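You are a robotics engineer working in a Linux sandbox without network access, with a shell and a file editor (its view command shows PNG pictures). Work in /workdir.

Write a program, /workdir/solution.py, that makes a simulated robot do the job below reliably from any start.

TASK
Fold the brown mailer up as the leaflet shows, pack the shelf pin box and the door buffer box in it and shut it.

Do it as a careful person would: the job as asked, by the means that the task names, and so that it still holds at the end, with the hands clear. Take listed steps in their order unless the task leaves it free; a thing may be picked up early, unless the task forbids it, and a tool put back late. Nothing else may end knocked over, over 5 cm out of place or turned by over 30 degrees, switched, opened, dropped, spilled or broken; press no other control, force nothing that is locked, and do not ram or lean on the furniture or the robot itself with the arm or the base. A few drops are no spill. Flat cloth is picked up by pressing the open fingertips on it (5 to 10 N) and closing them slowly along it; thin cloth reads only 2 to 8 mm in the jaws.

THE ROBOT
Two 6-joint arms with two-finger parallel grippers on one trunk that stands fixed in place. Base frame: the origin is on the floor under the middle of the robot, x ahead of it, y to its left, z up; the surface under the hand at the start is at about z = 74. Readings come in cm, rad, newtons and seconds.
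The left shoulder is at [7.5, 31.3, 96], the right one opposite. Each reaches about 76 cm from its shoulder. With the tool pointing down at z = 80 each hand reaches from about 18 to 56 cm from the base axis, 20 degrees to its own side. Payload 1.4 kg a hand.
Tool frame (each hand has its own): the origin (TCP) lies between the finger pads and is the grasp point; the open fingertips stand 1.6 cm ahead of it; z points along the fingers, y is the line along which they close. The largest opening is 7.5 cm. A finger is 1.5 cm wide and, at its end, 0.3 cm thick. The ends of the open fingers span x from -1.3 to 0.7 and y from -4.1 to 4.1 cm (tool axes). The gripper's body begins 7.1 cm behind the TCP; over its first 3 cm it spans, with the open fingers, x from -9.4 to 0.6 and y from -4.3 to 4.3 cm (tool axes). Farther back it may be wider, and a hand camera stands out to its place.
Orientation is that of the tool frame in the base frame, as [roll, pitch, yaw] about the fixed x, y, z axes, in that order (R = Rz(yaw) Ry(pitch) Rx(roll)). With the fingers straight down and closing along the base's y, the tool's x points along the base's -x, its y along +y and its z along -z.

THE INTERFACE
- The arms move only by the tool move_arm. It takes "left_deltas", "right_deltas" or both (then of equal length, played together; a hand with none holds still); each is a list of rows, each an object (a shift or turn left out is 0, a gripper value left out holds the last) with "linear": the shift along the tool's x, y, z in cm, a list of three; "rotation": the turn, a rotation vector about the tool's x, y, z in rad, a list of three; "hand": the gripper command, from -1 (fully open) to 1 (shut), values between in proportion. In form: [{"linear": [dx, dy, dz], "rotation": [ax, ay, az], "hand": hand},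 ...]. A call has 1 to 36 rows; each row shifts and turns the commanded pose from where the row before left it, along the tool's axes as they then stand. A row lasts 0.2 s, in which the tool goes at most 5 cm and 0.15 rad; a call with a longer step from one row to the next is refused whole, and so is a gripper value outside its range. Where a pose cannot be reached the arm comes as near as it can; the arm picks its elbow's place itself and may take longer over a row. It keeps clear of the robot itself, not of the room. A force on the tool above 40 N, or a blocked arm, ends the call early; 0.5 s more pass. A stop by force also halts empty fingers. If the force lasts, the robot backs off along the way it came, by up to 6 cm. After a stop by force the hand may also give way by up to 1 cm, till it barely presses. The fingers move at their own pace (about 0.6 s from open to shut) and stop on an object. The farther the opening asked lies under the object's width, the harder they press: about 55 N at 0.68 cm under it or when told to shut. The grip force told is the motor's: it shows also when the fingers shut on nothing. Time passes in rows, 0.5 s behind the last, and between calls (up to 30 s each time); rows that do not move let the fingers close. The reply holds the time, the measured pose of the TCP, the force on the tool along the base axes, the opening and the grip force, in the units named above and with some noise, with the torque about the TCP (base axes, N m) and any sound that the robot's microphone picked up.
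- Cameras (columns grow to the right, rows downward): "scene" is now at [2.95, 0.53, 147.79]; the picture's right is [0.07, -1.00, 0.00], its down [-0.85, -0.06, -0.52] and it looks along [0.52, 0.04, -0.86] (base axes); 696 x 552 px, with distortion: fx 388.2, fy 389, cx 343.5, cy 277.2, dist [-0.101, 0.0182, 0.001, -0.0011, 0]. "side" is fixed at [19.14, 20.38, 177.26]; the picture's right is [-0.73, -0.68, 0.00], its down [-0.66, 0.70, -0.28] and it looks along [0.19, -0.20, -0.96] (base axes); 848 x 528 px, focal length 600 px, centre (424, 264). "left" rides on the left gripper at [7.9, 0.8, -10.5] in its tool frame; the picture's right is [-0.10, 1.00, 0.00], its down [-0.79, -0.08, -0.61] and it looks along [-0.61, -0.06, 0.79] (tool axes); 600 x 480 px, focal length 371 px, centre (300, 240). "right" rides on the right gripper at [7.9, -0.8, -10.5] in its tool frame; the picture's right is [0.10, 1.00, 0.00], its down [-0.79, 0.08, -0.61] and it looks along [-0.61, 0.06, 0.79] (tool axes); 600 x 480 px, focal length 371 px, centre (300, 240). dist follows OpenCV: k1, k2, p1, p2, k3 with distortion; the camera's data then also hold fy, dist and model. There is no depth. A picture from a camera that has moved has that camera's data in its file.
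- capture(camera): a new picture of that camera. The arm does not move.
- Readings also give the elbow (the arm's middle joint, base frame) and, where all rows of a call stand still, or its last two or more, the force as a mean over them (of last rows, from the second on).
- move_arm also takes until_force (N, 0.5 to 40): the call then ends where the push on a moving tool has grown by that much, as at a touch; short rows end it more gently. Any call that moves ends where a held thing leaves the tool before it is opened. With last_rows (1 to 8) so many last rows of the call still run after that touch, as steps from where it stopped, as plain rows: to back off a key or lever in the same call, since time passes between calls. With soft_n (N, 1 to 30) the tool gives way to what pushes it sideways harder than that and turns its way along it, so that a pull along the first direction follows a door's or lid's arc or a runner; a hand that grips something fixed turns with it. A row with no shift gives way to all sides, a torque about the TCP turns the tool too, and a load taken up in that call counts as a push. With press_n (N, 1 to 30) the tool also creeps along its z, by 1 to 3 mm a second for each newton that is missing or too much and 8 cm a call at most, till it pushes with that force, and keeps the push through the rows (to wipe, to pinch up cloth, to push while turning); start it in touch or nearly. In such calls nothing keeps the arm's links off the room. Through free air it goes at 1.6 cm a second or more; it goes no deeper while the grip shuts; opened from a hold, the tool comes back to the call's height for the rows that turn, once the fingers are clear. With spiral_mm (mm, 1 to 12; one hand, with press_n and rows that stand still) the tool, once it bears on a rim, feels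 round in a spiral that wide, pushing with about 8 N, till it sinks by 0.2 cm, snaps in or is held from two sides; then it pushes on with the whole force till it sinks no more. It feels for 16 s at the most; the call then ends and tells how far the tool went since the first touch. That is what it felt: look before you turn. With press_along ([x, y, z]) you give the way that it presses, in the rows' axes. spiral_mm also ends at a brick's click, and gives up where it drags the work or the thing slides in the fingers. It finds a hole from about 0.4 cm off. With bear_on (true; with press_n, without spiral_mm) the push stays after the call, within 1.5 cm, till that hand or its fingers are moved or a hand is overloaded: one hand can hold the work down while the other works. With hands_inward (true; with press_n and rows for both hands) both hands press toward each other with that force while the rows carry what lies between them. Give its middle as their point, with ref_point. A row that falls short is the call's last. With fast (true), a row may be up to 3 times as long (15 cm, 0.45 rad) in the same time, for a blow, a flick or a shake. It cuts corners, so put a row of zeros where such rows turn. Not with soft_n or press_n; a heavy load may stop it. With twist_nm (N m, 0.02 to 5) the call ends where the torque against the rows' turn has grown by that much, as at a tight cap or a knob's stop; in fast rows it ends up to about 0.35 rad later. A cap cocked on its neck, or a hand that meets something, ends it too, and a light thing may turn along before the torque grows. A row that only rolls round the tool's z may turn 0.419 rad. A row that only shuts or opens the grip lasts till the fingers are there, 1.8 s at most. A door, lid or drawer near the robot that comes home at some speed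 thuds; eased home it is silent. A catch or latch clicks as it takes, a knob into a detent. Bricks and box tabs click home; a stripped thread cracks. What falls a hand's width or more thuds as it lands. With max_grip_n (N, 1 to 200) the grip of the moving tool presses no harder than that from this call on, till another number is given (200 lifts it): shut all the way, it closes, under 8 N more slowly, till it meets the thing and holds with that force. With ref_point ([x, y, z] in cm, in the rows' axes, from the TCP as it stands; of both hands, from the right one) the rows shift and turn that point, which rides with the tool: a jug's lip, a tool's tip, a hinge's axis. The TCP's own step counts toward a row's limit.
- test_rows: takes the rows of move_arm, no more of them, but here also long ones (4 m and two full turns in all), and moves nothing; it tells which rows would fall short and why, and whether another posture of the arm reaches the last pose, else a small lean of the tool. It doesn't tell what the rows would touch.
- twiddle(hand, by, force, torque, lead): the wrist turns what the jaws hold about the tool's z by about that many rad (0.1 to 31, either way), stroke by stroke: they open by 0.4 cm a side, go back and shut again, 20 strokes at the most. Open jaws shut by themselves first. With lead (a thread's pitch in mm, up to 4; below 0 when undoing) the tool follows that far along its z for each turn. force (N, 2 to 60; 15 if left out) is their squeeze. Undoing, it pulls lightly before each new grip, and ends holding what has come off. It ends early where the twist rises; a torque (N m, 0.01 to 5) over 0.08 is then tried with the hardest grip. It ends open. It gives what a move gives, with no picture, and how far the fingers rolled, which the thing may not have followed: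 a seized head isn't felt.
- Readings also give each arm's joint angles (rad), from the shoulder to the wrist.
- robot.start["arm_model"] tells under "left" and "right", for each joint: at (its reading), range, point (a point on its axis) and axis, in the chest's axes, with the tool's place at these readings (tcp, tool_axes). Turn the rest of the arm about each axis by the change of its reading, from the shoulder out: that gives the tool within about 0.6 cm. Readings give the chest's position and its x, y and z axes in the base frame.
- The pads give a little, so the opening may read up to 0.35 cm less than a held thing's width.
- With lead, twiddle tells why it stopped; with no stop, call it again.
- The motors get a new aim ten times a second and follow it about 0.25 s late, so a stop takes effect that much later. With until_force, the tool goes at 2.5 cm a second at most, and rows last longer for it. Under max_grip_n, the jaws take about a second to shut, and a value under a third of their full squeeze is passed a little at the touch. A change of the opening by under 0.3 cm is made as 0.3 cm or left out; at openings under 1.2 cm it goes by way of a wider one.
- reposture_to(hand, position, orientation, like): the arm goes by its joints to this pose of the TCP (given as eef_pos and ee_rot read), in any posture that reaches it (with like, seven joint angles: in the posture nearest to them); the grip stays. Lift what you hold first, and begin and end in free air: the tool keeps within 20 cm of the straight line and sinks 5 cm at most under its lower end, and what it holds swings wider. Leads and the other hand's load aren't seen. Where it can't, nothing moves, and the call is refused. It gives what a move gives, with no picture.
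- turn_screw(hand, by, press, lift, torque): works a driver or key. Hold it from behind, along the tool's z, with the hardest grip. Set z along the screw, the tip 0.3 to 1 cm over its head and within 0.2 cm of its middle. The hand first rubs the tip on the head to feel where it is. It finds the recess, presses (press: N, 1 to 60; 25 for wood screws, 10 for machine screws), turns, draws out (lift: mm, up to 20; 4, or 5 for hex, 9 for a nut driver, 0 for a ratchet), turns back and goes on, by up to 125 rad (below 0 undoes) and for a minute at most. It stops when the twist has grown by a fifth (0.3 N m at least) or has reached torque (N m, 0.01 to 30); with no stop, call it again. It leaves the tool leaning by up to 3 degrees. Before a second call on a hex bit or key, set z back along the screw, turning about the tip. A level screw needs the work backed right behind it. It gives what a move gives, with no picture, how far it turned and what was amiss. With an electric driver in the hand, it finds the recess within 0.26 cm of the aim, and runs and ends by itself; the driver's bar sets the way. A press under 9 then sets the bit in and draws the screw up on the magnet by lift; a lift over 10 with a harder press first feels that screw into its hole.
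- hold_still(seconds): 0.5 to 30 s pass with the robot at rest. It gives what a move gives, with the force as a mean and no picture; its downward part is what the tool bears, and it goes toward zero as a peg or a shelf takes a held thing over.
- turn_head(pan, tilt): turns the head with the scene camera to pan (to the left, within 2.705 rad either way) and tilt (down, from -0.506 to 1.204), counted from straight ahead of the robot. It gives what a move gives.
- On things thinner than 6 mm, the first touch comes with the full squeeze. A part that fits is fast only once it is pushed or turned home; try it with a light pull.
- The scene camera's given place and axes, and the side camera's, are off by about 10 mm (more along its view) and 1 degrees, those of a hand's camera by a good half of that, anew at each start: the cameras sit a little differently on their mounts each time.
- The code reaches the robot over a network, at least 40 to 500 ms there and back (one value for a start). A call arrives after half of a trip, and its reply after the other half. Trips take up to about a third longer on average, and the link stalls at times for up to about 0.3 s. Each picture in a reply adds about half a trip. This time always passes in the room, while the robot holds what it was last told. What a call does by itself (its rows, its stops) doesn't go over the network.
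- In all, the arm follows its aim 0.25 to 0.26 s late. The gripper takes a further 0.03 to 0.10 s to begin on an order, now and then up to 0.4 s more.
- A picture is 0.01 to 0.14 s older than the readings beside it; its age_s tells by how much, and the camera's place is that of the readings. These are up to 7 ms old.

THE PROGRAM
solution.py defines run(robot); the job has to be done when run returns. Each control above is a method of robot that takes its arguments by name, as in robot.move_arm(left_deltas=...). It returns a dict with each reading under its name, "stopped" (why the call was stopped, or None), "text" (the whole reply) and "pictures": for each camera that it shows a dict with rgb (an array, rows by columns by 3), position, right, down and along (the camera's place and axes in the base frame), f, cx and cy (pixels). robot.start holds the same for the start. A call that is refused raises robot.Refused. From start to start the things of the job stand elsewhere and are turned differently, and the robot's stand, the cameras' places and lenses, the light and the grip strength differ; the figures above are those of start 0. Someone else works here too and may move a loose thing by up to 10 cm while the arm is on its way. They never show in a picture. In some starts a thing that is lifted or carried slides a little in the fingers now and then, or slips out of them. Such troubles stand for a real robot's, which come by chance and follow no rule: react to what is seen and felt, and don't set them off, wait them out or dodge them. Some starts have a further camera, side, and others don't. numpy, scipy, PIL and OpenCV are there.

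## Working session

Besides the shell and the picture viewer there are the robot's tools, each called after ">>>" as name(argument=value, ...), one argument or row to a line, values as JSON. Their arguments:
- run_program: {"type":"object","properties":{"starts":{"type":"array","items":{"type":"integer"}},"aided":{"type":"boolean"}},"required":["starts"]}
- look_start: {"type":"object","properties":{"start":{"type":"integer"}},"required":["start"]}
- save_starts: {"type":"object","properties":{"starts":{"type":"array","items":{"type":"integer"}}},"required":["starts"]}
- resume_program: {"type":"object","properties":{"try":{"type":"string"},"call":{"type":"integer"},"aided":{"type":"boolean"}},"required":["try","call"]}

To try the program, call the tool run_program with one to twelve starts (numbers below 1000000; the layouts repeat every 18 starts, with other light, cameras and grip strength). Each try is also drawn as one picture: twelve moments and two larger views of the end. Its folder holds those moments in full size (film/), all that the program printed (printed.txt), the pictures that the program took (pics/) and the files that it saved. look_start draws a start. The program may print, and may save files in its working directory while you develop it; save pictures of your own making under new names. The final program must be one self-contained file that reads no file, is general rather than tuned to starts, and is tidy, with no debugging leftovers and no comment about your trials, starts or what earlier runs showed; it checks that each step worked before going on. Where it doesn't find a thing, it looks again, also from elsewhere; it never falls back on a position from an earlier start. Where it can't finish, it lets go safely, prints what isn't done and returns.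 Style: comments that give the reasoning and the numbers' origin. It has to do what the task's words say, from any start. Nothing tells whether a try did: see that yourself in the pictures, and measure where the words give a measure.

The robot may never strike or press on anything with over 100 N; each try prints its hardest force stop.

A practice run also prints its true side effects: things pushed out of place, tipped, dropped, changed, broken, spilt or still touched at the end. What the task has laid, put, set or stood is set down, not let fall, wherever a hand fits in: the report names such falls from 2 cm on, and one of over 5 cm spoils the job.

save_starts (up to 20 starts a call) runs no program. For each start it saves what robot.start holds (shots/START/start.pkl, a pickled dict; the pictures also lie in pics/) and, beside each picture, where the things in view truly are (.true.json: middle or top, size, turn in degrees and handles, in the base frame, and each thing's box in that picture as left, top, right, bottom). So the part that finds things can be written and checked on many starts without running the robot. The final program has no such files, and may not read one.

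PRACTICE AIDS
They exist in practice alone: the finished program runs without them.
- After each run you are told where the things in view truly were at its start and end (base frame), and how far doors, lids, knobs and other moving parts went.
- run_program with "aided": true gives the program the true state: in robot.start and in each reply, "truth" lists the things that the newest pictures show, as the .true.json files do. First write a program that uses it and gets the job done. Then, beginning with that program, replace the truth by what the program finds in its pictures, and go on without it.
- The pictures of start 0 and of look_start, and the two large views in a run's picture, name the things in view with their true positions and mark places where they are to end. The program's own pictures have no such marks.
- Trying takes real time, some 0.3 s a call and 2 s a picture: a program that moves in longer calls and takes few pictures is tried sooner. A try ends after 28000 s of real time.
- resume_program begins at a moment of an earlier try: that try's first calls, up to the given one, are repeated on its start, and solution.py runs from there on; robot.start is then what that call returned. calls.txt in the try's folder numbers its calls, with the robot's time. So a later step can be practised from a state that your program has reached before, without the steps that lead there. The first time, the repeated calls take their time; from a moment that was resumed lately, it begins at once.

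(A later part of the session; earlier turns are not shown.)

```bash
cd /workdir && cat src/a_geom.py src/b1_vision.py src/b2_arm.py
```

```text
from contextlib import suppress
from functools import partial
from itertools import product

import cv2
import numpy as np
from scipy.spatial.transform import Rotation

# ---------------------------------------------------------------- geometry
# Lengths are in cm and angles in degrees unless a name says otherwise.

TABLE = 74.0
UP = np.array([0.0, 0.0, 1.0])


def vec(*values):
    return np.array(values, float)


def unit(v):
    return np.asarray(v, float) / np.linalg.norm(v)


def sin(degrees):
    return np.sin(np.radians(degrees))


def cos(degrees):
    return np.cos(np.radians(degrees))


def wrap(degrees, period=360):
    return (degrees + period / 2) % period - period / 2


def exp_rot(w):
    """Rotation matrix of a rotation vector in rad."""
    return cv2.Rodrigues(np.asarray(w, float))[0]


def log_rot(matrix):
    return Rotation.from_matrix(matrix).as_rotvec()


def turn(axis, degrees):
    return exp_rot(unit(axis) * np.radians(degrees))


def axes(z, x):
    """Tool axes with the fingers along z and the camera's side as near to x as may be."""
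    z = unit(z)
    x = unit(x - z * np.dot(x, z))
    return np.stack([x, np.cross(z, x), z], 1)


# ---------------------------------------------------------------- the blank
# Mailer frame: origin on the table under the middle of the base, x to the right,
# y toward the lid. The outline was traced from a rectified picture of the flat blank.

CARD = 0.3
HALF_X, HALF_Y, WALL = 10.8, 6.65, 6.3
EAR_X, EAR = 10.48, 6.15
RIM_X, INNER_X, SIDE_X = 17.1, 17.8, 23.85
LID_Y, TUCK_Y, TUCK = 12.95, 25.95, 5.7
WING_X, WING = 9.65, 5.45


def blank_panels():
    """name -> (parent, point on the crease, crease axis, convex outline); parents come first."""
    def both(half):
        return half + [(-x, y) for x, y in half[::-1]]

    panels = {
        "base": (None, None, None, both([(HALF_X, -HALF_Y), (HALF_X, HALF_Y)])),
        "front": ("base", (0, -HALF_Y), (-1, 0, 0), both([(EAR_X, -LID_Y), (EAR_X, -HALF_Y)])),
        "back": ("base", (0, HALF_Y), (1, 0, 0), both([(EAR_X, HALF_Y), (EAR_X, LID_Y)])),
        "lid": ("back", (0, LID_Y), (1, 0, 0), both([(WING_X, LID_Y), (WING_X, TUCK_Y)])),
        "tuck": ("lid", (0, TUCK_Y), (1, 0, 0),
                 both([(9.27, TUCK_Y), (9.27, 29.8), (9.0, 30.7), (8.3, 31.4), (7.4, TUCK_Y + TUCK)])),
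    }
    ear = [(EAR_X, 7.0), (EAR_X + EAR, 7.0), (EAR_X + EAR, 11.1), (14.3, 12.45), (EAR_X, 12.75)]
    right = {
        "front ear": ("front", EAR_X, [(x, -y) for x, y in ear]),
        "back ear": ("back", EAR_X, ear),
        "outer": ("base", HALF_X, [(HALF_X, -6.7), (RIM_X, -6.7), (RIM_X, 6.7), (HALF_X, 6.7)]),
        "rim": ("outer", RIM_X, [(RIM_X, -6.35), (INNER_X, -6.35), (INNER_X, 6.35), (RIM_X, 6.35)]),
        "inner": ("rim", INNER_X, [(INNER_X, -6.35), (SIDE_X, -6.1), (SIDE_X, 6.1), (INNER_X, 6.35)]),
        "wing": ("lid", WING_X, [(WING_X, 13.15), (10.9, 13.5), (12.2, 14.35), (13.5, 15.8),
                                 (WING_X + WING, 18.5), (WING_X + WING, 23.4), (WING_X, 25.25)]),
    }
    for side, s in (("right", 1), ("left", -1)):
        for name, (parent, x0, outline) in right.items():
            parent = parent if parent in panels else f"{side} {parent}"
            panels[f"{side} {name}"] = (parent, (s * x0, 0), (0, -s, 0), [(s * x, y) for x, y in outline])
    return panels


PANELS = blank_panels()


def placements(shape):
    """name -> (R, t) that takes a point of the flat blank to the base frame.

    shape holds the mailer's x, y and yaw, and the angle of each crease that isn't flat."""
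    out = {"base": (turn(UP, shape["yaw"]), vec(shape["x"], shape["y"], TABLE))}
    for name, (parent, point, axis, _) in PANELS.items():
        if parent:
            rot, shift = out[parent]
            bend, pivot = turn(axis, shape.get(name, 0)), vec(*point, CARD / 2)
            out[name] = (rot @ bend, rot @ (pivot - bend @ pivot) + shift)
    return out


# ---------------------------------------------------------------- seeing

def warmth_of(rgb):
    """Red against blue, relative to the brightness, so that shadows drop out."""
    smooth = cv2.GaussianBlur(rgb, (0, 0), 0.8)
    return (smooth[..., 0] - smooth[..., 2]) / (smooth.sum(2) + 20)


def white_balanced(rgb):
    """Takes out a camera's colour cast. Of the least warm part of a picture, the lighter half is the grey table."""
    warmth, light = warmth_of(rgb), rgb.max(2)
    low, high = np.percentile(warmth[light < 250], (8, 32))
    grey = (warmth >= low) & (warmth <= high) & (light < 250)
    # In the sRGB curve, a gain on the light is a gain on the value plus 14.
    cast = rgb[grey & (light >= np.median(light[grey]))].mean(0) + 14
    balanced = np.maximum((rgb + 14) * (cast.mean() / cast) - 14, 0)
    # A channel at the end of its range may have been as light as the lightest, so white stays white.
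    clipped = np.clip((rgb - 235) / 15, 0, 1)
    return balanced + clipped * (balanced.max(2, keepdims=True) - balanced)


class View:
    """A picture with its camera, and how much each pixel looks like brown card."""

    def __init__(self, picture):
        self.rgb = white_balanced(picture["rgb"].astype(np.float32))
        self.warmth = warmth_of(self.rgb)
        self.position = vec(*picture["position"])
        given = np.array([picture["right"], picture["down"], picture["along"]], float).T
        u, _, vt = np.linalg.svd(given)
        self.axes = u @ vt
        self.focal = vec(picture["f"], picture.get("fy", picture["f"]))
        self.centre = vec(picture["cx"], picture["cy"])
        self.dist = picture.get("dist", [0] * 5)
        self.slack = 12 if self.position[2] > 135 else 60       # pixels that an outline may be off
        self.hidden = np.zeros(self.rgb.shape[:2], np.uint8)

    def project(self, points, camera=None):
        position, rot = camera or (self.position, self.axes)
        d = (points - position) @ rot
        x, y = (d[..., i] / np.maximum(d[..., 2], 1) for i in (0, 1))
        k1, k2, p1, p2, k3 = self.dist
        r2 = np.minimum(x * x + y * y, 2)
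        gain = 1 + k1 * r2 + k2 * r2 ** 2 + k3 * r2 ** 3
        bent = [x * gain + 2 * p1 * x * y + p2 * (r2 + 2 * x * x), y * gain + p1 * (r2 + 2 * y * y) + 2 * p2 * x * y]
        return np.stack(bent, -1) * self.focal + self.centre


def sample(image, uv, outside=0):
    uv = uv.astype(np.float32)
    return cv2.remap(image, uv[..., 0], uv[..., 1], cv2.INTER_LINEAR, borderValue=outside)


def fill_hull(mask, uv, value=1):
    hull = cv2.convexHull(np.round(np.clip(uv, -5000, 5000) * 16).astype(np.int32))
    cv2.fillConvexPoly(mask, hull, value, shift=4)


def slab(name):
    """A panel's corners on both faces of the flat card."""
    return np.array([(x, y, z) for z in (0, CARD) for x, y in PANELS[name][3]])


def edge_points(name, spacing=0.6):
    """Points along a panel's edges, on both faces, each with a second one a little farther along."""
    corners = np.array(PANELS[name][3])
    pairs = []
    for a, b in zip(corners, np.roll(corners, -1, 0)):
        count = max(1, round(np.linalg.norm(b - a) / spacing))
        for t in (np.arange(count) + 0.5) / count:
            p = a + (b - a) * t
            pairs += [[(*p, z), (*(p + 0.1 * unit(b - a)), z)] for z in (0, CARD)]
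    return np.array(pairs)


SLABS = {name: slab(name) for name in PANELS}
EDGES = {name: edge_points(name) for name in PANELS}


def mailer_edges(shape):
    placed = placements(shape)
    return np.concatenate([EDGES[name] @ rot.T + shift for name, (rot, shift) in placed.items()])


def match_outline(view, camera, shape, reach):
    """Pairs the outline of the mailer, as modelled, with the nearest step from card to table.

    Returns the model points' indices, the pixels found, the normals there, and the
    number of points that should have been in sight."""
    mask = np.zeros(view.warmth.shape, np.uint8)
    middles = []
    for name, (rot, shift) in placements(shape).items():
        corners = SLABS[name] @ rot.T + shift
        fill_hull(mask, view.project(corners, camera))
        middles += [corners.mean(0)] * len(EDGES[name])
    points = mailer_edges(shape)
    uv = view.project(points, camera)
    along, uv = uv[:, 1] - uv[:, 0], uv[:, 0]
    normal = along[:, ::-1] * [1, -1] / (np.linalg.norm(along, axis=1, keepdims=True) + 1e-9)
    normal *= np.sign(np.sum(normal * (uv - view.project(np.array(middles), camera)), 1))[:, None]
    outside = uv[:, None] + normal[:, None] * vec(1.6, 3.5)[:, None]
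    free = (sample(mask, outside, 1) == 0).all(1) & (sample(view.hidden, outside, 1) == 0).all(1)
    index = np.flatnonzero(free & ((points[:, 0] - camera[0]) @ camera[1][:, 2] > 3))
    if not len(index):
        return index, np.zeros((0, 2)), np.zeros((0, 2)), 0
    steps = np.arange(-reach - 3, reach + 3.1, 0.5)
    rays = uv[index, None] + normal[index, None] * steps[:, None]
    sideways = normal[index, None, ::-1] * [1, -1]
    # The weakest of three parallel rays counts, which drops edges that run another way.
    profiles = [sample(view.warmth, rays + k * sideways) for k in (-3, 0, 3)]
    drop = np.min([p[:, :-8] - p[:, 8:] for p in profiles], 0)
    blocked = sample(view.hidden, rays, 1) > 0
    drop[blocked[:, :-8] | blocked[:, 8:]] = 0
    best = np.argmax(drop * (1 - 0.4 * np.abs(steps[4:-4]) / reach), 1)
    rows = np.arange(len(index))
    window = np.clip(best[:, None] + np.arange(-4, 5), 0, drop.shape[1] - 1)
    weight = np.maximum(drop[rows[:, None], window], 0) ** 2 + 1e-12
    offset = (weight * steps[4:-4][window]).sum(1) / weight.sum(1)
    good = drop[rows, best] > 0.04
    found = uv[index] + normal[index] * offset[:, None]
    return index[good], found[good], normal[index][good], len(index)


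def fit_outline(views, model, spread, reaches, extra=lambda p: np.zeros(0), begin=0):
    """Least squares on outlines. model(p) gives the mailer's shape and each view's camera.

    spread is the standard deviation that p has about zero beforehand; extra(p) gives further
    misses in pixels. Returns p and, for each view, the share of the outline in sight that
    lies where the fit puts it."""
    p = np.zeros(len(spread)) + begin
    for reach in reaches:
        shape, cameras = model(p)
        matches = [match_outline(v, c, shape, min(reach, v.slack)) for v, c in zip(views, cameras)]

        def misses(q):
            shape, cameras = model(q)
            points = mailer_edges(shape)[:, 0]
            return [np.sum((v.project(points[index], c) - found) * normal, 1)
                    for v, c, (index, found, normal, _) in zip(views, cameras, matches)] + [extra(q)]

        miss = np.concatenate(misses(p))
        slope = np.stack([(np.concatenate(misses(p + d)) - miss) * 100 for d in np.diag(spread) / 100], 1)
        step = np.zeros(len(p))
        for _ in range(8):
            # Neighbouring points err together, so each counts as if 3 px uncertain.
            weight = 1 / (1 + ((miss + slope @ step) / max(reach / 4, 0.8)) ** 2) ** 2 / 9
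            weight[len(weight) - len(extra(p)):] = 1
            normal = slope.T * weight
            step = -np.linalg.solve(normal @ slope + np.eye(len(p)), normal @ miss + p / spread)
        p = p + step * spread
    return p, [np.sum(np.abs(m) < 1.5) / max(match[3], 1) for m, match in zip(misses(p), matches)]


def nudged(camera, p):
    """A camera or tool pose, shifted by p[:3] and turned by p[3:] (rad) along its own axes."""
    return camera[0] + camera[1] @ p[:3], camera[1] @ exp_rot(p[3:6])


# ---------------------------------------------------------------- the arms

HANDS = ("left", "right")
SIGN = {"left": -1, "right": 1}     # of x in the mailer frame
JOINTS = [0, 1, 3, 4, 5, 6]         # the third of the seven readings is no joint
TIP = vec(0.1, 0, 1.6)              # midway between the fingers' ends, in the tool frame
OPEN = 7.5
# Found by pressing a fingertip on the table: how far each joint stays behind its
# aim, and how far it bends on top of what it reads, in rad for each N cm.
SOFTNESS = 0.01 / vec(300, 360, 350, 20, 16, 10)
FLEX = 0.01 / vec(1500, 1800, 1200, 150, 90, 100)
WEIGHT = vec(0, 0, -10)             # of wrist and gripper, in N


class Arm:
    """One arm's kinematics. Angles called true have the zero errors and the bending added."""

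    def __init__(self, model, chest):
        self.rest = vec(*model["at"])[JOINTS]
        self.limits = np.array(model["range"], float)[JOINTS].T
        self.points = np.array(model["point"], float)[JOINTS] + chest
        self.axes = np.array([unit(a) for a in np.array(model["axis"], float)[JOINTS]])
        u, _, vt = np.linalg.svd(np.array(model["tool_axes"], float).T)
        self.tool = vec(*model["tcp"]) + chest, u @ vt
        self.zero = np.zeros(6)

    def forward(self, angles):
        """The tip's place, the tool's axes, and the Jacobian (tip's shift, then turn)."""
        rot, shift = np.eye(3), np.zeros(3)
        points, spins = np.zeros((6, 3)), np.zeros((6, 3))
        for i in range(6):
            points[i], spins[i] = rot @ self.points[i] + shift, rot @ self.axes[i]
            step = exp_rot(spins[i] * (angles[i] - self.rest[i]))
            rot, shift = step @ rot, step @ (shift - points[i]) + points[i]
        tip = rot @ (self.tool[0] + self.tool[1] @ TIP) + shift
        return tip, rot @ self.tool[1], np.hstack([np.cross(spins, tip - points), spins]).T

    def inverse(self, tip, rot, angles):
        """Angles for a pose, from a guess near them, and by how many cm they miss it."""
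        scale = vec(1, 1, 1, 20, 20, 20)
        for _ in range(40):
            at, axes_at, jacobian = self.forward(angles)
            miss = np.r_[tip - at, cv2.Rodrigues(rot @ axes_at.T)[0].ravel()] * scale
            if np.abs(miss).max() < 0.005:
                break
            jacobian = jacobian * scale[:, None]
            step = np.linalg.solve(jacobian.T @ jacobian + 0.3 * np.eye(6), jacobian.T @ miss)
            angles = np.clip(angles + step * min(1, 0.4 / np.abs(step).max()), *self.limits)
        return angles, np.linalg.norm(miss)

    def facing(self, tip, rot):
        """A guess for inverse: elbow up, turned toward the place, the wrist rolled to suit."""
        out = tip - 25 * rot[:, 2] - self.points[0]
        angles = vec(np.arctan2(out[1], out[0]) * self.axes[0, 2], 0.6, 1.7, 0.8, np.pi / 2, 0)
        _, at, jacobian = self.forward(angles)
        swung = exp_rot(np.cross(at[:, 2], rot[:, 2])) @ at
        roll = np.arctan2(np.cross(swung[:, 0], rot[:, 0]) @ rot[:, 2], swung[:, 0] @ rot[:, 0])
        angles[5] = roll * np.sign(jacobian[3:, 5] @ at[:, 2])
        return np.clip(angles, *self.limits)

    def error(self, angles, zero=None):
        """True angles less read ones, for the unloaded arm."""
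        _, rot, jacobian = self.forward(angles)
        torque = jacobian.T @ np.r_[WEIGHT, np.cross(-15.6 * rot[:, 2], WEIGHT)]
        return (self.zero if zero is None else zero) + FLEX * torque
```

```bash
cd /workdir && cat src/b3_rig.py src/b4_find.py
```

```text
class Trouble(Exception):
    """A step could not be done."""


class Stopped(Trouble):
    """The robot ended a move early."""


class Pose:
    """Where a hand's tip is to be, its axes, its opening, and its push (N) and twist (N cm) there."""

    def __init__(self, tip, rot, gap=0.0, push=(0, 0, 0), twist=(0, 0, 0)):
        self.tip, self.rot, self.gap, self.push, self.twist = vec(*tip), rot, gap, vec(*push), vec(*twist)

    def but(self, **changes):
        return Pose(**{**vars(self), **changes})

    def shifted(self, by):
        return self.but(tip=self.tip + by)

    def back(self, way):
        return self.shifted(-way * self.rot[:, 2])

    def eased(self):
        return self.but(push=(0, 0, 0), twist=(0, 0, 0))

    def toward(self, other, t):
        rot = self.rot @ exp_rot(t * log_rot(self.rot.T @ other.rot))
        return Pose(rot=rot, **{name: value + t * (vars(other)[name] - value)
                                for name, value in vars(self).items() if name != "rot"})

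    def rows_to(self, other, step):
        """Rows needed to get there; a turn counts as the way of a point 25 cm out."""
        way = max(np.linalg.norm(other.tip - self.tip), 25 * np.linalg.norm(log_rot(self.rot.T @ other.rot)))
        return max(1, int(np.ceil(max(way / step, np.linalg.norm(other.push - self.push) / 4,
                                      abs(other.gap - self.gap) / (2.5 * step)))))


class Rig:
    """The robot, moved in true poses."""

    def __init__(self, robot):
        self.robot, self.reading, self.clicks = robot, robot.start, 0
        chest = vec(*robot.start["chest position"])
        self.arms = {h: Arm(robot.start["arm_model"][h], chest) for h in HANDS}
        self.mounts = {name: np.zeros(6) for name in HANDS + ("scene",)}
        self.aim, self.goal, self.guess, self.adrift = {}, {}, {}, set()
        for hand in HANDS:
            self.restart(hand, self.opening(hand))

    def angles(self, hand):
        return vec(*self.reading[hand + "_joint angles"])[JOINTS]

    def opening(self, hand):
        return self.reading[hand + "_finger_gap"]

    def force(self, hand):
        """The force on the tool."""
        return vec(*self.reading[hand + "_wrist_force"])

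    def pose(self, hand):
        """Where the hand truly is."""
        arm, angles = self.arms[hand], self.angles(hand)
        # The load is told better by how far the joints lag than by the force reading.
        aimed, _ = arm.inverse(self.aim[hand][0] + self.aim[hand][1] @ TIP, self.aim[hand][1], angles)
        bent = FLEX / SOFTNESS * (angles - aimed)
        return Pose(*arm.forward(angles + arm.error(angles) + bent)[:2], self.opening(hand))

    def lag(self, hand):
        """How far the tip stands off its goal. A push that meets nothing carries it well beyond."""
        return np.linalg.norm(self.pose(hand).tip - self.goal[hand].tip)

    def restart(self, hand, gap):
        """After a stop the robot counts its rows from where the hand stands."""
        rot = Rotation.from_euler("xyz", self.reading[hand + "_ee_rot"]).as_matrix()
        self.aim[hand] = vec(*self.reading[hand + "_eef_pos"]), rot
        self.goal[hand] = Pose(*self.aim[hand], gap)
        self.retell(hand)

    def retell(self, hand):
        """Takes the goal from where the hand stands."""
        self.guess[hand] = self.angles(hand) + self.arms[hand].error(self.angles(hand))
        self.goal[hand] = Pose(*self.arms[hand].forward(self.guess[hand])[:2], self.goal[hand].gap)

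    def rows(self, hand, poses):
        """The rows for these poses, each with the aim and the angles that it leaves."""
        arm, angles, (place, rot), out = self.arms[hand], self.guess[hand], self.aim[hand], []
        for pose in poses:
            angles, miss = arm.inverse(pose.tip, pose.rot, angles)
            if miss > 1.0:
                raise Trouble(f"the {hand} hand can't reach {np.round(pose.tip, 1)}")
            # A soft joint pushes by being aimed beyond where it can go.
            lead = (SOFTNESS + FLEX) * (arm.forward(angles)[2].T @ np.r_[pose.push, pose.twist])
            tip, new_rot, _ = arm.forward(np.clip(angles - arm.error(angles) + lead, *arm.limits))
            new_place = tip - new_rot @ TIP
            shift, spin = new_place - place, log_rot(rot.T @ new_rot)
            count = int(max(np.linalg.norm(shift) / 4.9, np.linalg.norm(spin) / 0.148)) + 1
            for _ in range(count):
                row = {"linear": (rot.T @ shift / count).tolist(), "rotation": (spin / count).tolist(),
                       "hand": float(np.clip(1 - 2 * pose.gap / OPEN, -1, 1))}
                place, rot = place + shift / count, rot @ exp_rot(spin / count)
                out.append((row, (place, rot), angles, pose))
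        return out

    def note(self, reply):
        """Counts the clicks that were heard."""
        self.clicks += sum(line.count("click") for line in reply["text"].splitlines() if line.startswith("heard"))
        return reply

    def play(self, tracks, **options):
        """Plays a pose a row."""
        rows = {hand: self.rows(hand, poses) for hand, poses in tracks.items()}
        length = max(map(len, rows.values()))
        for hand, steps in rows.items():
            steps += [({"hand": steps[-1][0]["hand"]},) + steps[-1][1:]] * (length - len(steps))
        for first in range(0, length, 36):
            part = {hand: steps[first:first + 36] for hand, steps in rows.items()}
            self.reading = self.note(self.robot.move_arm(
                **{hand + "_deltas": [step[0] for step in steps] for hand, steps in part.items()}, **options))
            for hand, steps in part.items():
                _, self.aim[hand], self.guess[hand], self.goal[hand] = steps[-1]
            why = self.reading["stopped"]
            if why or "out of reach" in self.reading["text"]:
                self.recover(HANDS if why else part, part)
                raise Stopped(why or "a hand fell short")

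    def recover(self, hands, moving):
        """A stop also takes the push from the hand that stood still, so that gets it back, unless it was overloaded."""
        goals, why = dict(self.goal), self.reading["text"]
        for hand in hands:
            self.restart(hand, goals[hand].gap)
            self.adrift.add(hand)
        for hand in hands:
            if hand not in moving and goals[hand].push.any() and f"({hand} hand)" not in why:
                self.move(hand, goals[hand])

    def move(self, hand, *poses, **options):
        self.move_together({hand: poses}, **options)

    def move_together(self, ways, step=2.5, **options):
        """Each hand goes through its poses in straight lines, in time with the other, step cm a row."""
        tracks, last = {hand: [] for hand in ways}, dict(self.goal)
        for poses in zip(*ways.values()):
            count = max(last[hand].rows_to(pose, step) for hand, pose in zip(ways, poses))
            for hand, pose in zip(ways, poses):
                tracks[hand] += [last[hand].toward(pose, (k + 1) / count) for k in range(count)]
                last[hand] = pose
        self.play(tracks, **options)

    def joint_track(self, hand, pose):
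        """Poses on the way that turns each joint evenly, which no joint's end can cut off."""
        arm, begin, first = self.arms[hand], self.guess[hand], self.goal[hand]
        end, miss = arm.inverse(pose.tip, pose.rot, arm.facing(pose.tip, pose.rot))
        if miss > 1.0:
            raise Trouble(f"the {hand} hand can't reach {np.round(pose.tip, 1)}")
        count = int(max(np.linalg.norm(pose.tip - first.tip) / 3.5, np.linalg.norm(end - begin) / 0.13)) + 1
        return [Pose(*arm.forward(begin + (end - begin) * k / count)[:2], pose.gap) for k in range(1, count + 1)]

    def travel(self, **poses):
        """Free moves of one hand or both."""
        self.play({hand: self.joint_track(hand, pose) for hand, pose in poses.items()})
        # A call that was cut short leaves the robot's aim uncertain, till a move to an absolute pose sets it.
        for hand in self.adrift & set(poses):
            self.adrift.remove(hand)
            place, rot = self.aim[hand]
            with suppress(self.robot.Refused):
                self.reading = self.robot.reposture_to(hand=hand, position=place.tolist(), like=self.reading[hand + "_joint angles"],
                                                       orientation=Rotation.from_matrix(rot).as_euler("xyz").tolist())

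    def wait(self, seconds):
        self.reading = self.note(self.robot.hold_still(seconds=seconds))

    def shut(self, hand, pose, force):
        """Under a limit on the grip the jaws are slow, so this waits till they stand still. Returns the opening."""
        self.move(hand, *[pose] * 6, max_grip_n=force)
        before = OPEN + 1
        while before - self.opening(hand) > 0.08 and self.opening(hand) > 0.3:
            before = self.opening(hand)
            self.wait(0.5)
        return self.opening(hand)

    def turn_head(self, pan):
        """A tilt of 1 rad has the whole table in view."""
        self.reading = self.note(self.robot.turn_head(pan=pan, tilt=1.0))

    def look(self, camera):
        """A picture, with its camera where it truly is."""
        view = View(self.note(self.robot.capture(camera=camera))["pictures"][camera])
        if camera in HANDS:
            view.angles = self.angles(camera)
            tip, rot, _ = self.arms[camera].forward(view.angles)
            view.mount = rot.T @ (view.position - tip), rot.T @ view.axes
            view.given = self.hand_camera(camera, view, self.arms[camera].zero, np.zeros(6))
            grey = cv2.GaussianBlur(view.rgb.mean(2), (0, 0), 2)
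            fingers = grey < 0.42 * np.percentile(grey, 85)
            view.hidden = cv2.dilate(fingers.astype(np.uint8), np.ones((5, 5)))
        else:
            view.given = view.position, view.axes
        view.position, view.axes = nudged(view.given, self.mounts[camera])
        self.hide_robot(view, camera)
        return view

    def hand_camera(self, hand, view, zero, mount):
        arm = self.arms[hand]
        tip, rot, _ = arm.forward(view.angles + arm.error(view.angles, zero))
        return nudged((tip + rot @ view.mount[0], rot @ view.mount[1]), mount)

    def hide_robot(self, view, camera):
        """Marks what the trunk's deck and the arms cover in the head's picture."""
        if camera != "scene":
            return
        deck = np.array([(x, y, 89.3) for x in (0, 16.8) for y in (-42, 42)])
        fill_hull(view.hidden, view.project(deck))
        ball = np.array([unit(v) for v in np.mgrid[-1:2, -1:2, -1:2].reshape(3, -1).T if v.any()])
        for hand in HANDS:
            pose, elbow = self.pose(hand), vec(*self.reading[hand + "_elbow"])
            palm, wrist = (pose.tip + pose.rot @ vec(-4.5, 0, -back) for back in (11, 27))
            shoulder = self.arms[hand].points[0] * [1, 1, 0] + vec(0, 0, 96)
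            links = [(shoulder, 6, elbow, 6.5), (elbow, 8, wrist, 7.5), (wrist, 6.5, palm, 7.5),
                     (palm, 7.5, pose.tip, 1 + pose.gap / 2), (palm, 4, pose.tip + pose.rot @ vec(8.5, 0, -12.5), 2.5)]
            for a, size_a, b, size_b in links:
                fill_hull(view.hidden, view.project(np.vstack([a + size_a * ball, b + size_b * ball])))


# ---------------------------------------------------------------- finding the blank, and calibrating on it

CELL = 0.5
GRID = np.stack(np.meshgrid(np.arange(-10, 105, CELL), np.arange(-75, 75, CELL), [TABLE], indexing="ij"), -1)[:, :, 0]
DOWN = axes(-UP, vec(-1, 0, 0))
# The corner of each open fingertip that stands highest in the hand's picture, from the tip.
FINGER_ENDS = np.array([(0.63, -3.96, -0.05), (0.63, 3.96, -0.05)])
PLACE = ("x", "y", "yaw")
# The errors to be expected (cm, rad), as the robot's description gives them.
HEAD_ERROR = np.r_[[1] * 3, [0.018] * 3]
ARM_ERROR = np.r_[[0.04] * 6, [0.5] * 3, [0.01] * 3]       # the joints, then the hand's camera


def brownness(warmth, grey):
    """1 for brown and -1 for grey; card is warmer than the table by 0.1 or more."""
    return np.clip((warmth - grey - 0.06) / 0.03, -1, 1).astype(np.float32)


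def card_map(view):
    """The picture's brownness laid on the table, and 0 where that is not in sight."""
    uv = view.project(GRID)
    warmth, seen = sample(view.warmth, uv), sample(view.hidden, uv, 1) == 0
    near = seen & (np.abs(GRID[..., 0] - 45) < 18) & (np.abs(GRID[..., 1]) < 40)
    return brownness(warmth, np.percentile(warmth[near], 25)) * seen


def card_covered(view, shape):
    """How much more brown than grey the mailer, as modelled, covers in a picture; in cm2 of table."""
    mask, seen = np.zeros(view.warmth.shape, np.uint8), view.hidden == 0
    for name, (rot, shift) in placements(shape).items():
        fill_hull(mask, view.project(SLABS[name] @ rot.T + shift))
    brown = brownness(view.warmth, np.percentile(view.warmth[seen], 15))
    return np.sum(brown * mask * seen) * ((view.position[2] - TABLE) / view.focal[0]) ** 2


def search_mailer(view, shape, yaws, within):
    """The place and yaw where the mailer's shadow, as cast from the camera, best covers brown.

    Grey has to lie round it, which rules out the fence and the floor."""
    brown, best = card_map(view), (-np.inf, shape)
    for yaw in yaws:
        shadow = np.zeros(brown.shape, np.uint8)
        for name, (rot, shift) in placements({**shape, "yaw": yaw}).items():
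            rays = SLABS[name] @ rot.T + shift - view.position
            on_table = view.position + rays * ((TABLE - view.position[2]) / rays[:, 2:])
            fill_hull(shadow, ((on_table - GRID[0, 0])[:, 1::-1]) / CELL)
        ring = cv2.dilate(shadow, np.ones((9, 9))) - shadow
        left, top, width, height = cv2.boundingRect(ring)
        template = (shadow - 1.5 * ring).astype(np.float32)[top:top + height, left:left + width]
        score = cv2.matchTemplate(brown, template, cv2.TM_CCORR)
        rows, columns = np.indices(score.shape)
        score[np.hypot(rows - top, columns - left) * CELL > within] = -np.inf
        row, column = np.unravel_index(np.argmax(score), score.shape)
        if score[row, column] > best[0]:
            moved = {"x": shape["x"] + (row - top) * CELL, "y": shape["y"] + (column - left) * CELL, "yaw": yaw}
            best = score[row, column], {**shape, **moved}
    return best[1]


def changed(shape, names, by):
    return {**shape, **{name: shape.get(name, 0) + d for name, d in zip(names, by)}}


def refine_mailer(views, shape, loose=None, reaches=(10, 6, 4, 3, 3)):
    """Fits the mailer's place, and the creases named in loose (name -> how unsure, degrees)."""
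    spread = {"x": 2, "y": 2, "yaw": 5, **(loose or {})}
    cameras = [(v.position, v.axes) for v in views]
    p, shares = fit_outline(views, lambda q: (changed(shape, spread, q), cameras), vec(*spread.values()), reaches)
    return changed(shape, spread, p), min(shares)


def refine_blank(scene, shape):
    """Fits the flat blank's place and the head camera's error, which makes it look up to a twentieth too big or small."""
    def model(p):
        return changed(shape, PLACE, p), [nudged(scene.given, p[3:])]

    p, shares = fit_outline([scene], model, np.r_[5, 5, 10, HEAD_ERROR], (12, 10, 8, 6, 4, 3, 3))
    return changed(shape, PLACE, p), p[3:], shares[0]


def finger_ends(views):
    """Pixels of the open fingertips, or None. The fingers stay dark while their background changes."""
    light = np.max([cv2.GaussianBlur(v.rgb.mean(2), (0, 0), 0.7) / np.percentile(v.rgb.mean(2), 85) for v in views], 0)
    expected = views[0].project(FINGER_ENDS, views[0].mount)
    found = []
    for u, v in np.round(expected).astype(int):
        patch = light[v - 45:v + 45, u - 45:u + 45]
        count, labels, stats, _ = cv2.connectedComponentsWithStats((patch < 0.72 * np.percentile(patch, 75)).astype(np.uint8))
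        if count < 2:
            return None
        rows, columns = np.nonzero(labels == 1 + np.argmax(stats[1:, cv2.CC_STAT_AREA]))
        found.append((columns[rows < rows.min() + 4].mean() + u - 45, rows.min() + v - 45))
    off = np.array(found) - expected
    return np.array(found) if np.abs(off).max() < 43 and abs(off[0, 1] - off[1, 1]) < 6 else None


def viewing_poses(rig, hand, target):
    """Poses from which the hand's camera sees the target, with the wrist bent another way in each."""
    foot = rig.arms[hand].points[0] * [1, 1, 0]
    out = unit((target - foot) * [1, 1, 0])
    across = np.cross(UP, out) * SIGN[hand]
    for lean, sideways, roll, height in ((0.1, 0, 0, 16), (0.3, 0.5, 60, 12), (0.25, -0.3, -50, 13), (0.6, 0.1, 10, 8)):
        rot = axes(lean * out + sideways * across - UP, turn(UP, roll * SIGN[hand]) @ -out)
        sight = rot @ unit(vec(-7.4, 0, 12.1))      # from the camera past the tip
        offset = (target + sight * height / sight[2] - foot) * [1, 1, 0]
        tip = foot + unit(offset) * min(np.linalg.norm(offset), 42 + 15 * lean) + (TABLE + height) * UP
        tip[0] = max(tip[0], 28 + 12 * lean)
        yield Pose(tip, rot, OPEN)


def calibrate(rig, scene, hand_views, shape):
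    """Finds the joints' zero errors and the cameras' true places from pictures of the flat blank.

    Returns the blank's place in the frame that all of them then agree on."""
    views = [scene] + [v for hand in HANDS for v in hand_views[hand]]
    ends = {hand: finger_ends(hand_views[hand]) for hand in HANDS}

    def arm_part(p, hand):
        return np.split(p[9 + 12 * HANDS.index(hand):][:12], 2)

    def model(p):
        cameras = [nudged(scene.given, p[3:9])]
        for hand in HANDS:
            cameras += [rig.hand_camera(hand, v, *arm_part(p, hand)) for v in hand_views[hand]]
        return changed(shape, PLACE, p), cameras

    def tip_misses(p):
        misses = [hand_views[h][0].project(FINGER_ENDS, nudged(hand_views[h][0].mount, arm_part(p, h)[1])) - ends[h]
                  for h in HANDS if ends[h] is not None]
        return np.ravel(misses)

    spread = np.r_[3, 3, 5, HEAD_ERROR, ARM_ERROR, ARM_ERROR]
    begin = np.r_[0, 0, 0, rig.mounts["scene"], 0 * ARM_ERROR, 0 * ARM_ERROR]
    p, shares = fit_outline(views, model, spread, (60, 45, 30, 20, 12, 8, 5, 4), tip_misses, begin)
    if min(map(np.median, np.split(vec(*shares[1:]), 2))) < 0.4:
        raise Trouble("the cameras don't agree on the blank")
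    rig.mounts["scene"] = p[3:9]
    for hand in HANDS:
        rig.arms[hand].zero, rig.mounts[hand] = arm_part(p, hand)
        rig.retell(hand)
    return changed(shape, PLACE, p)
```

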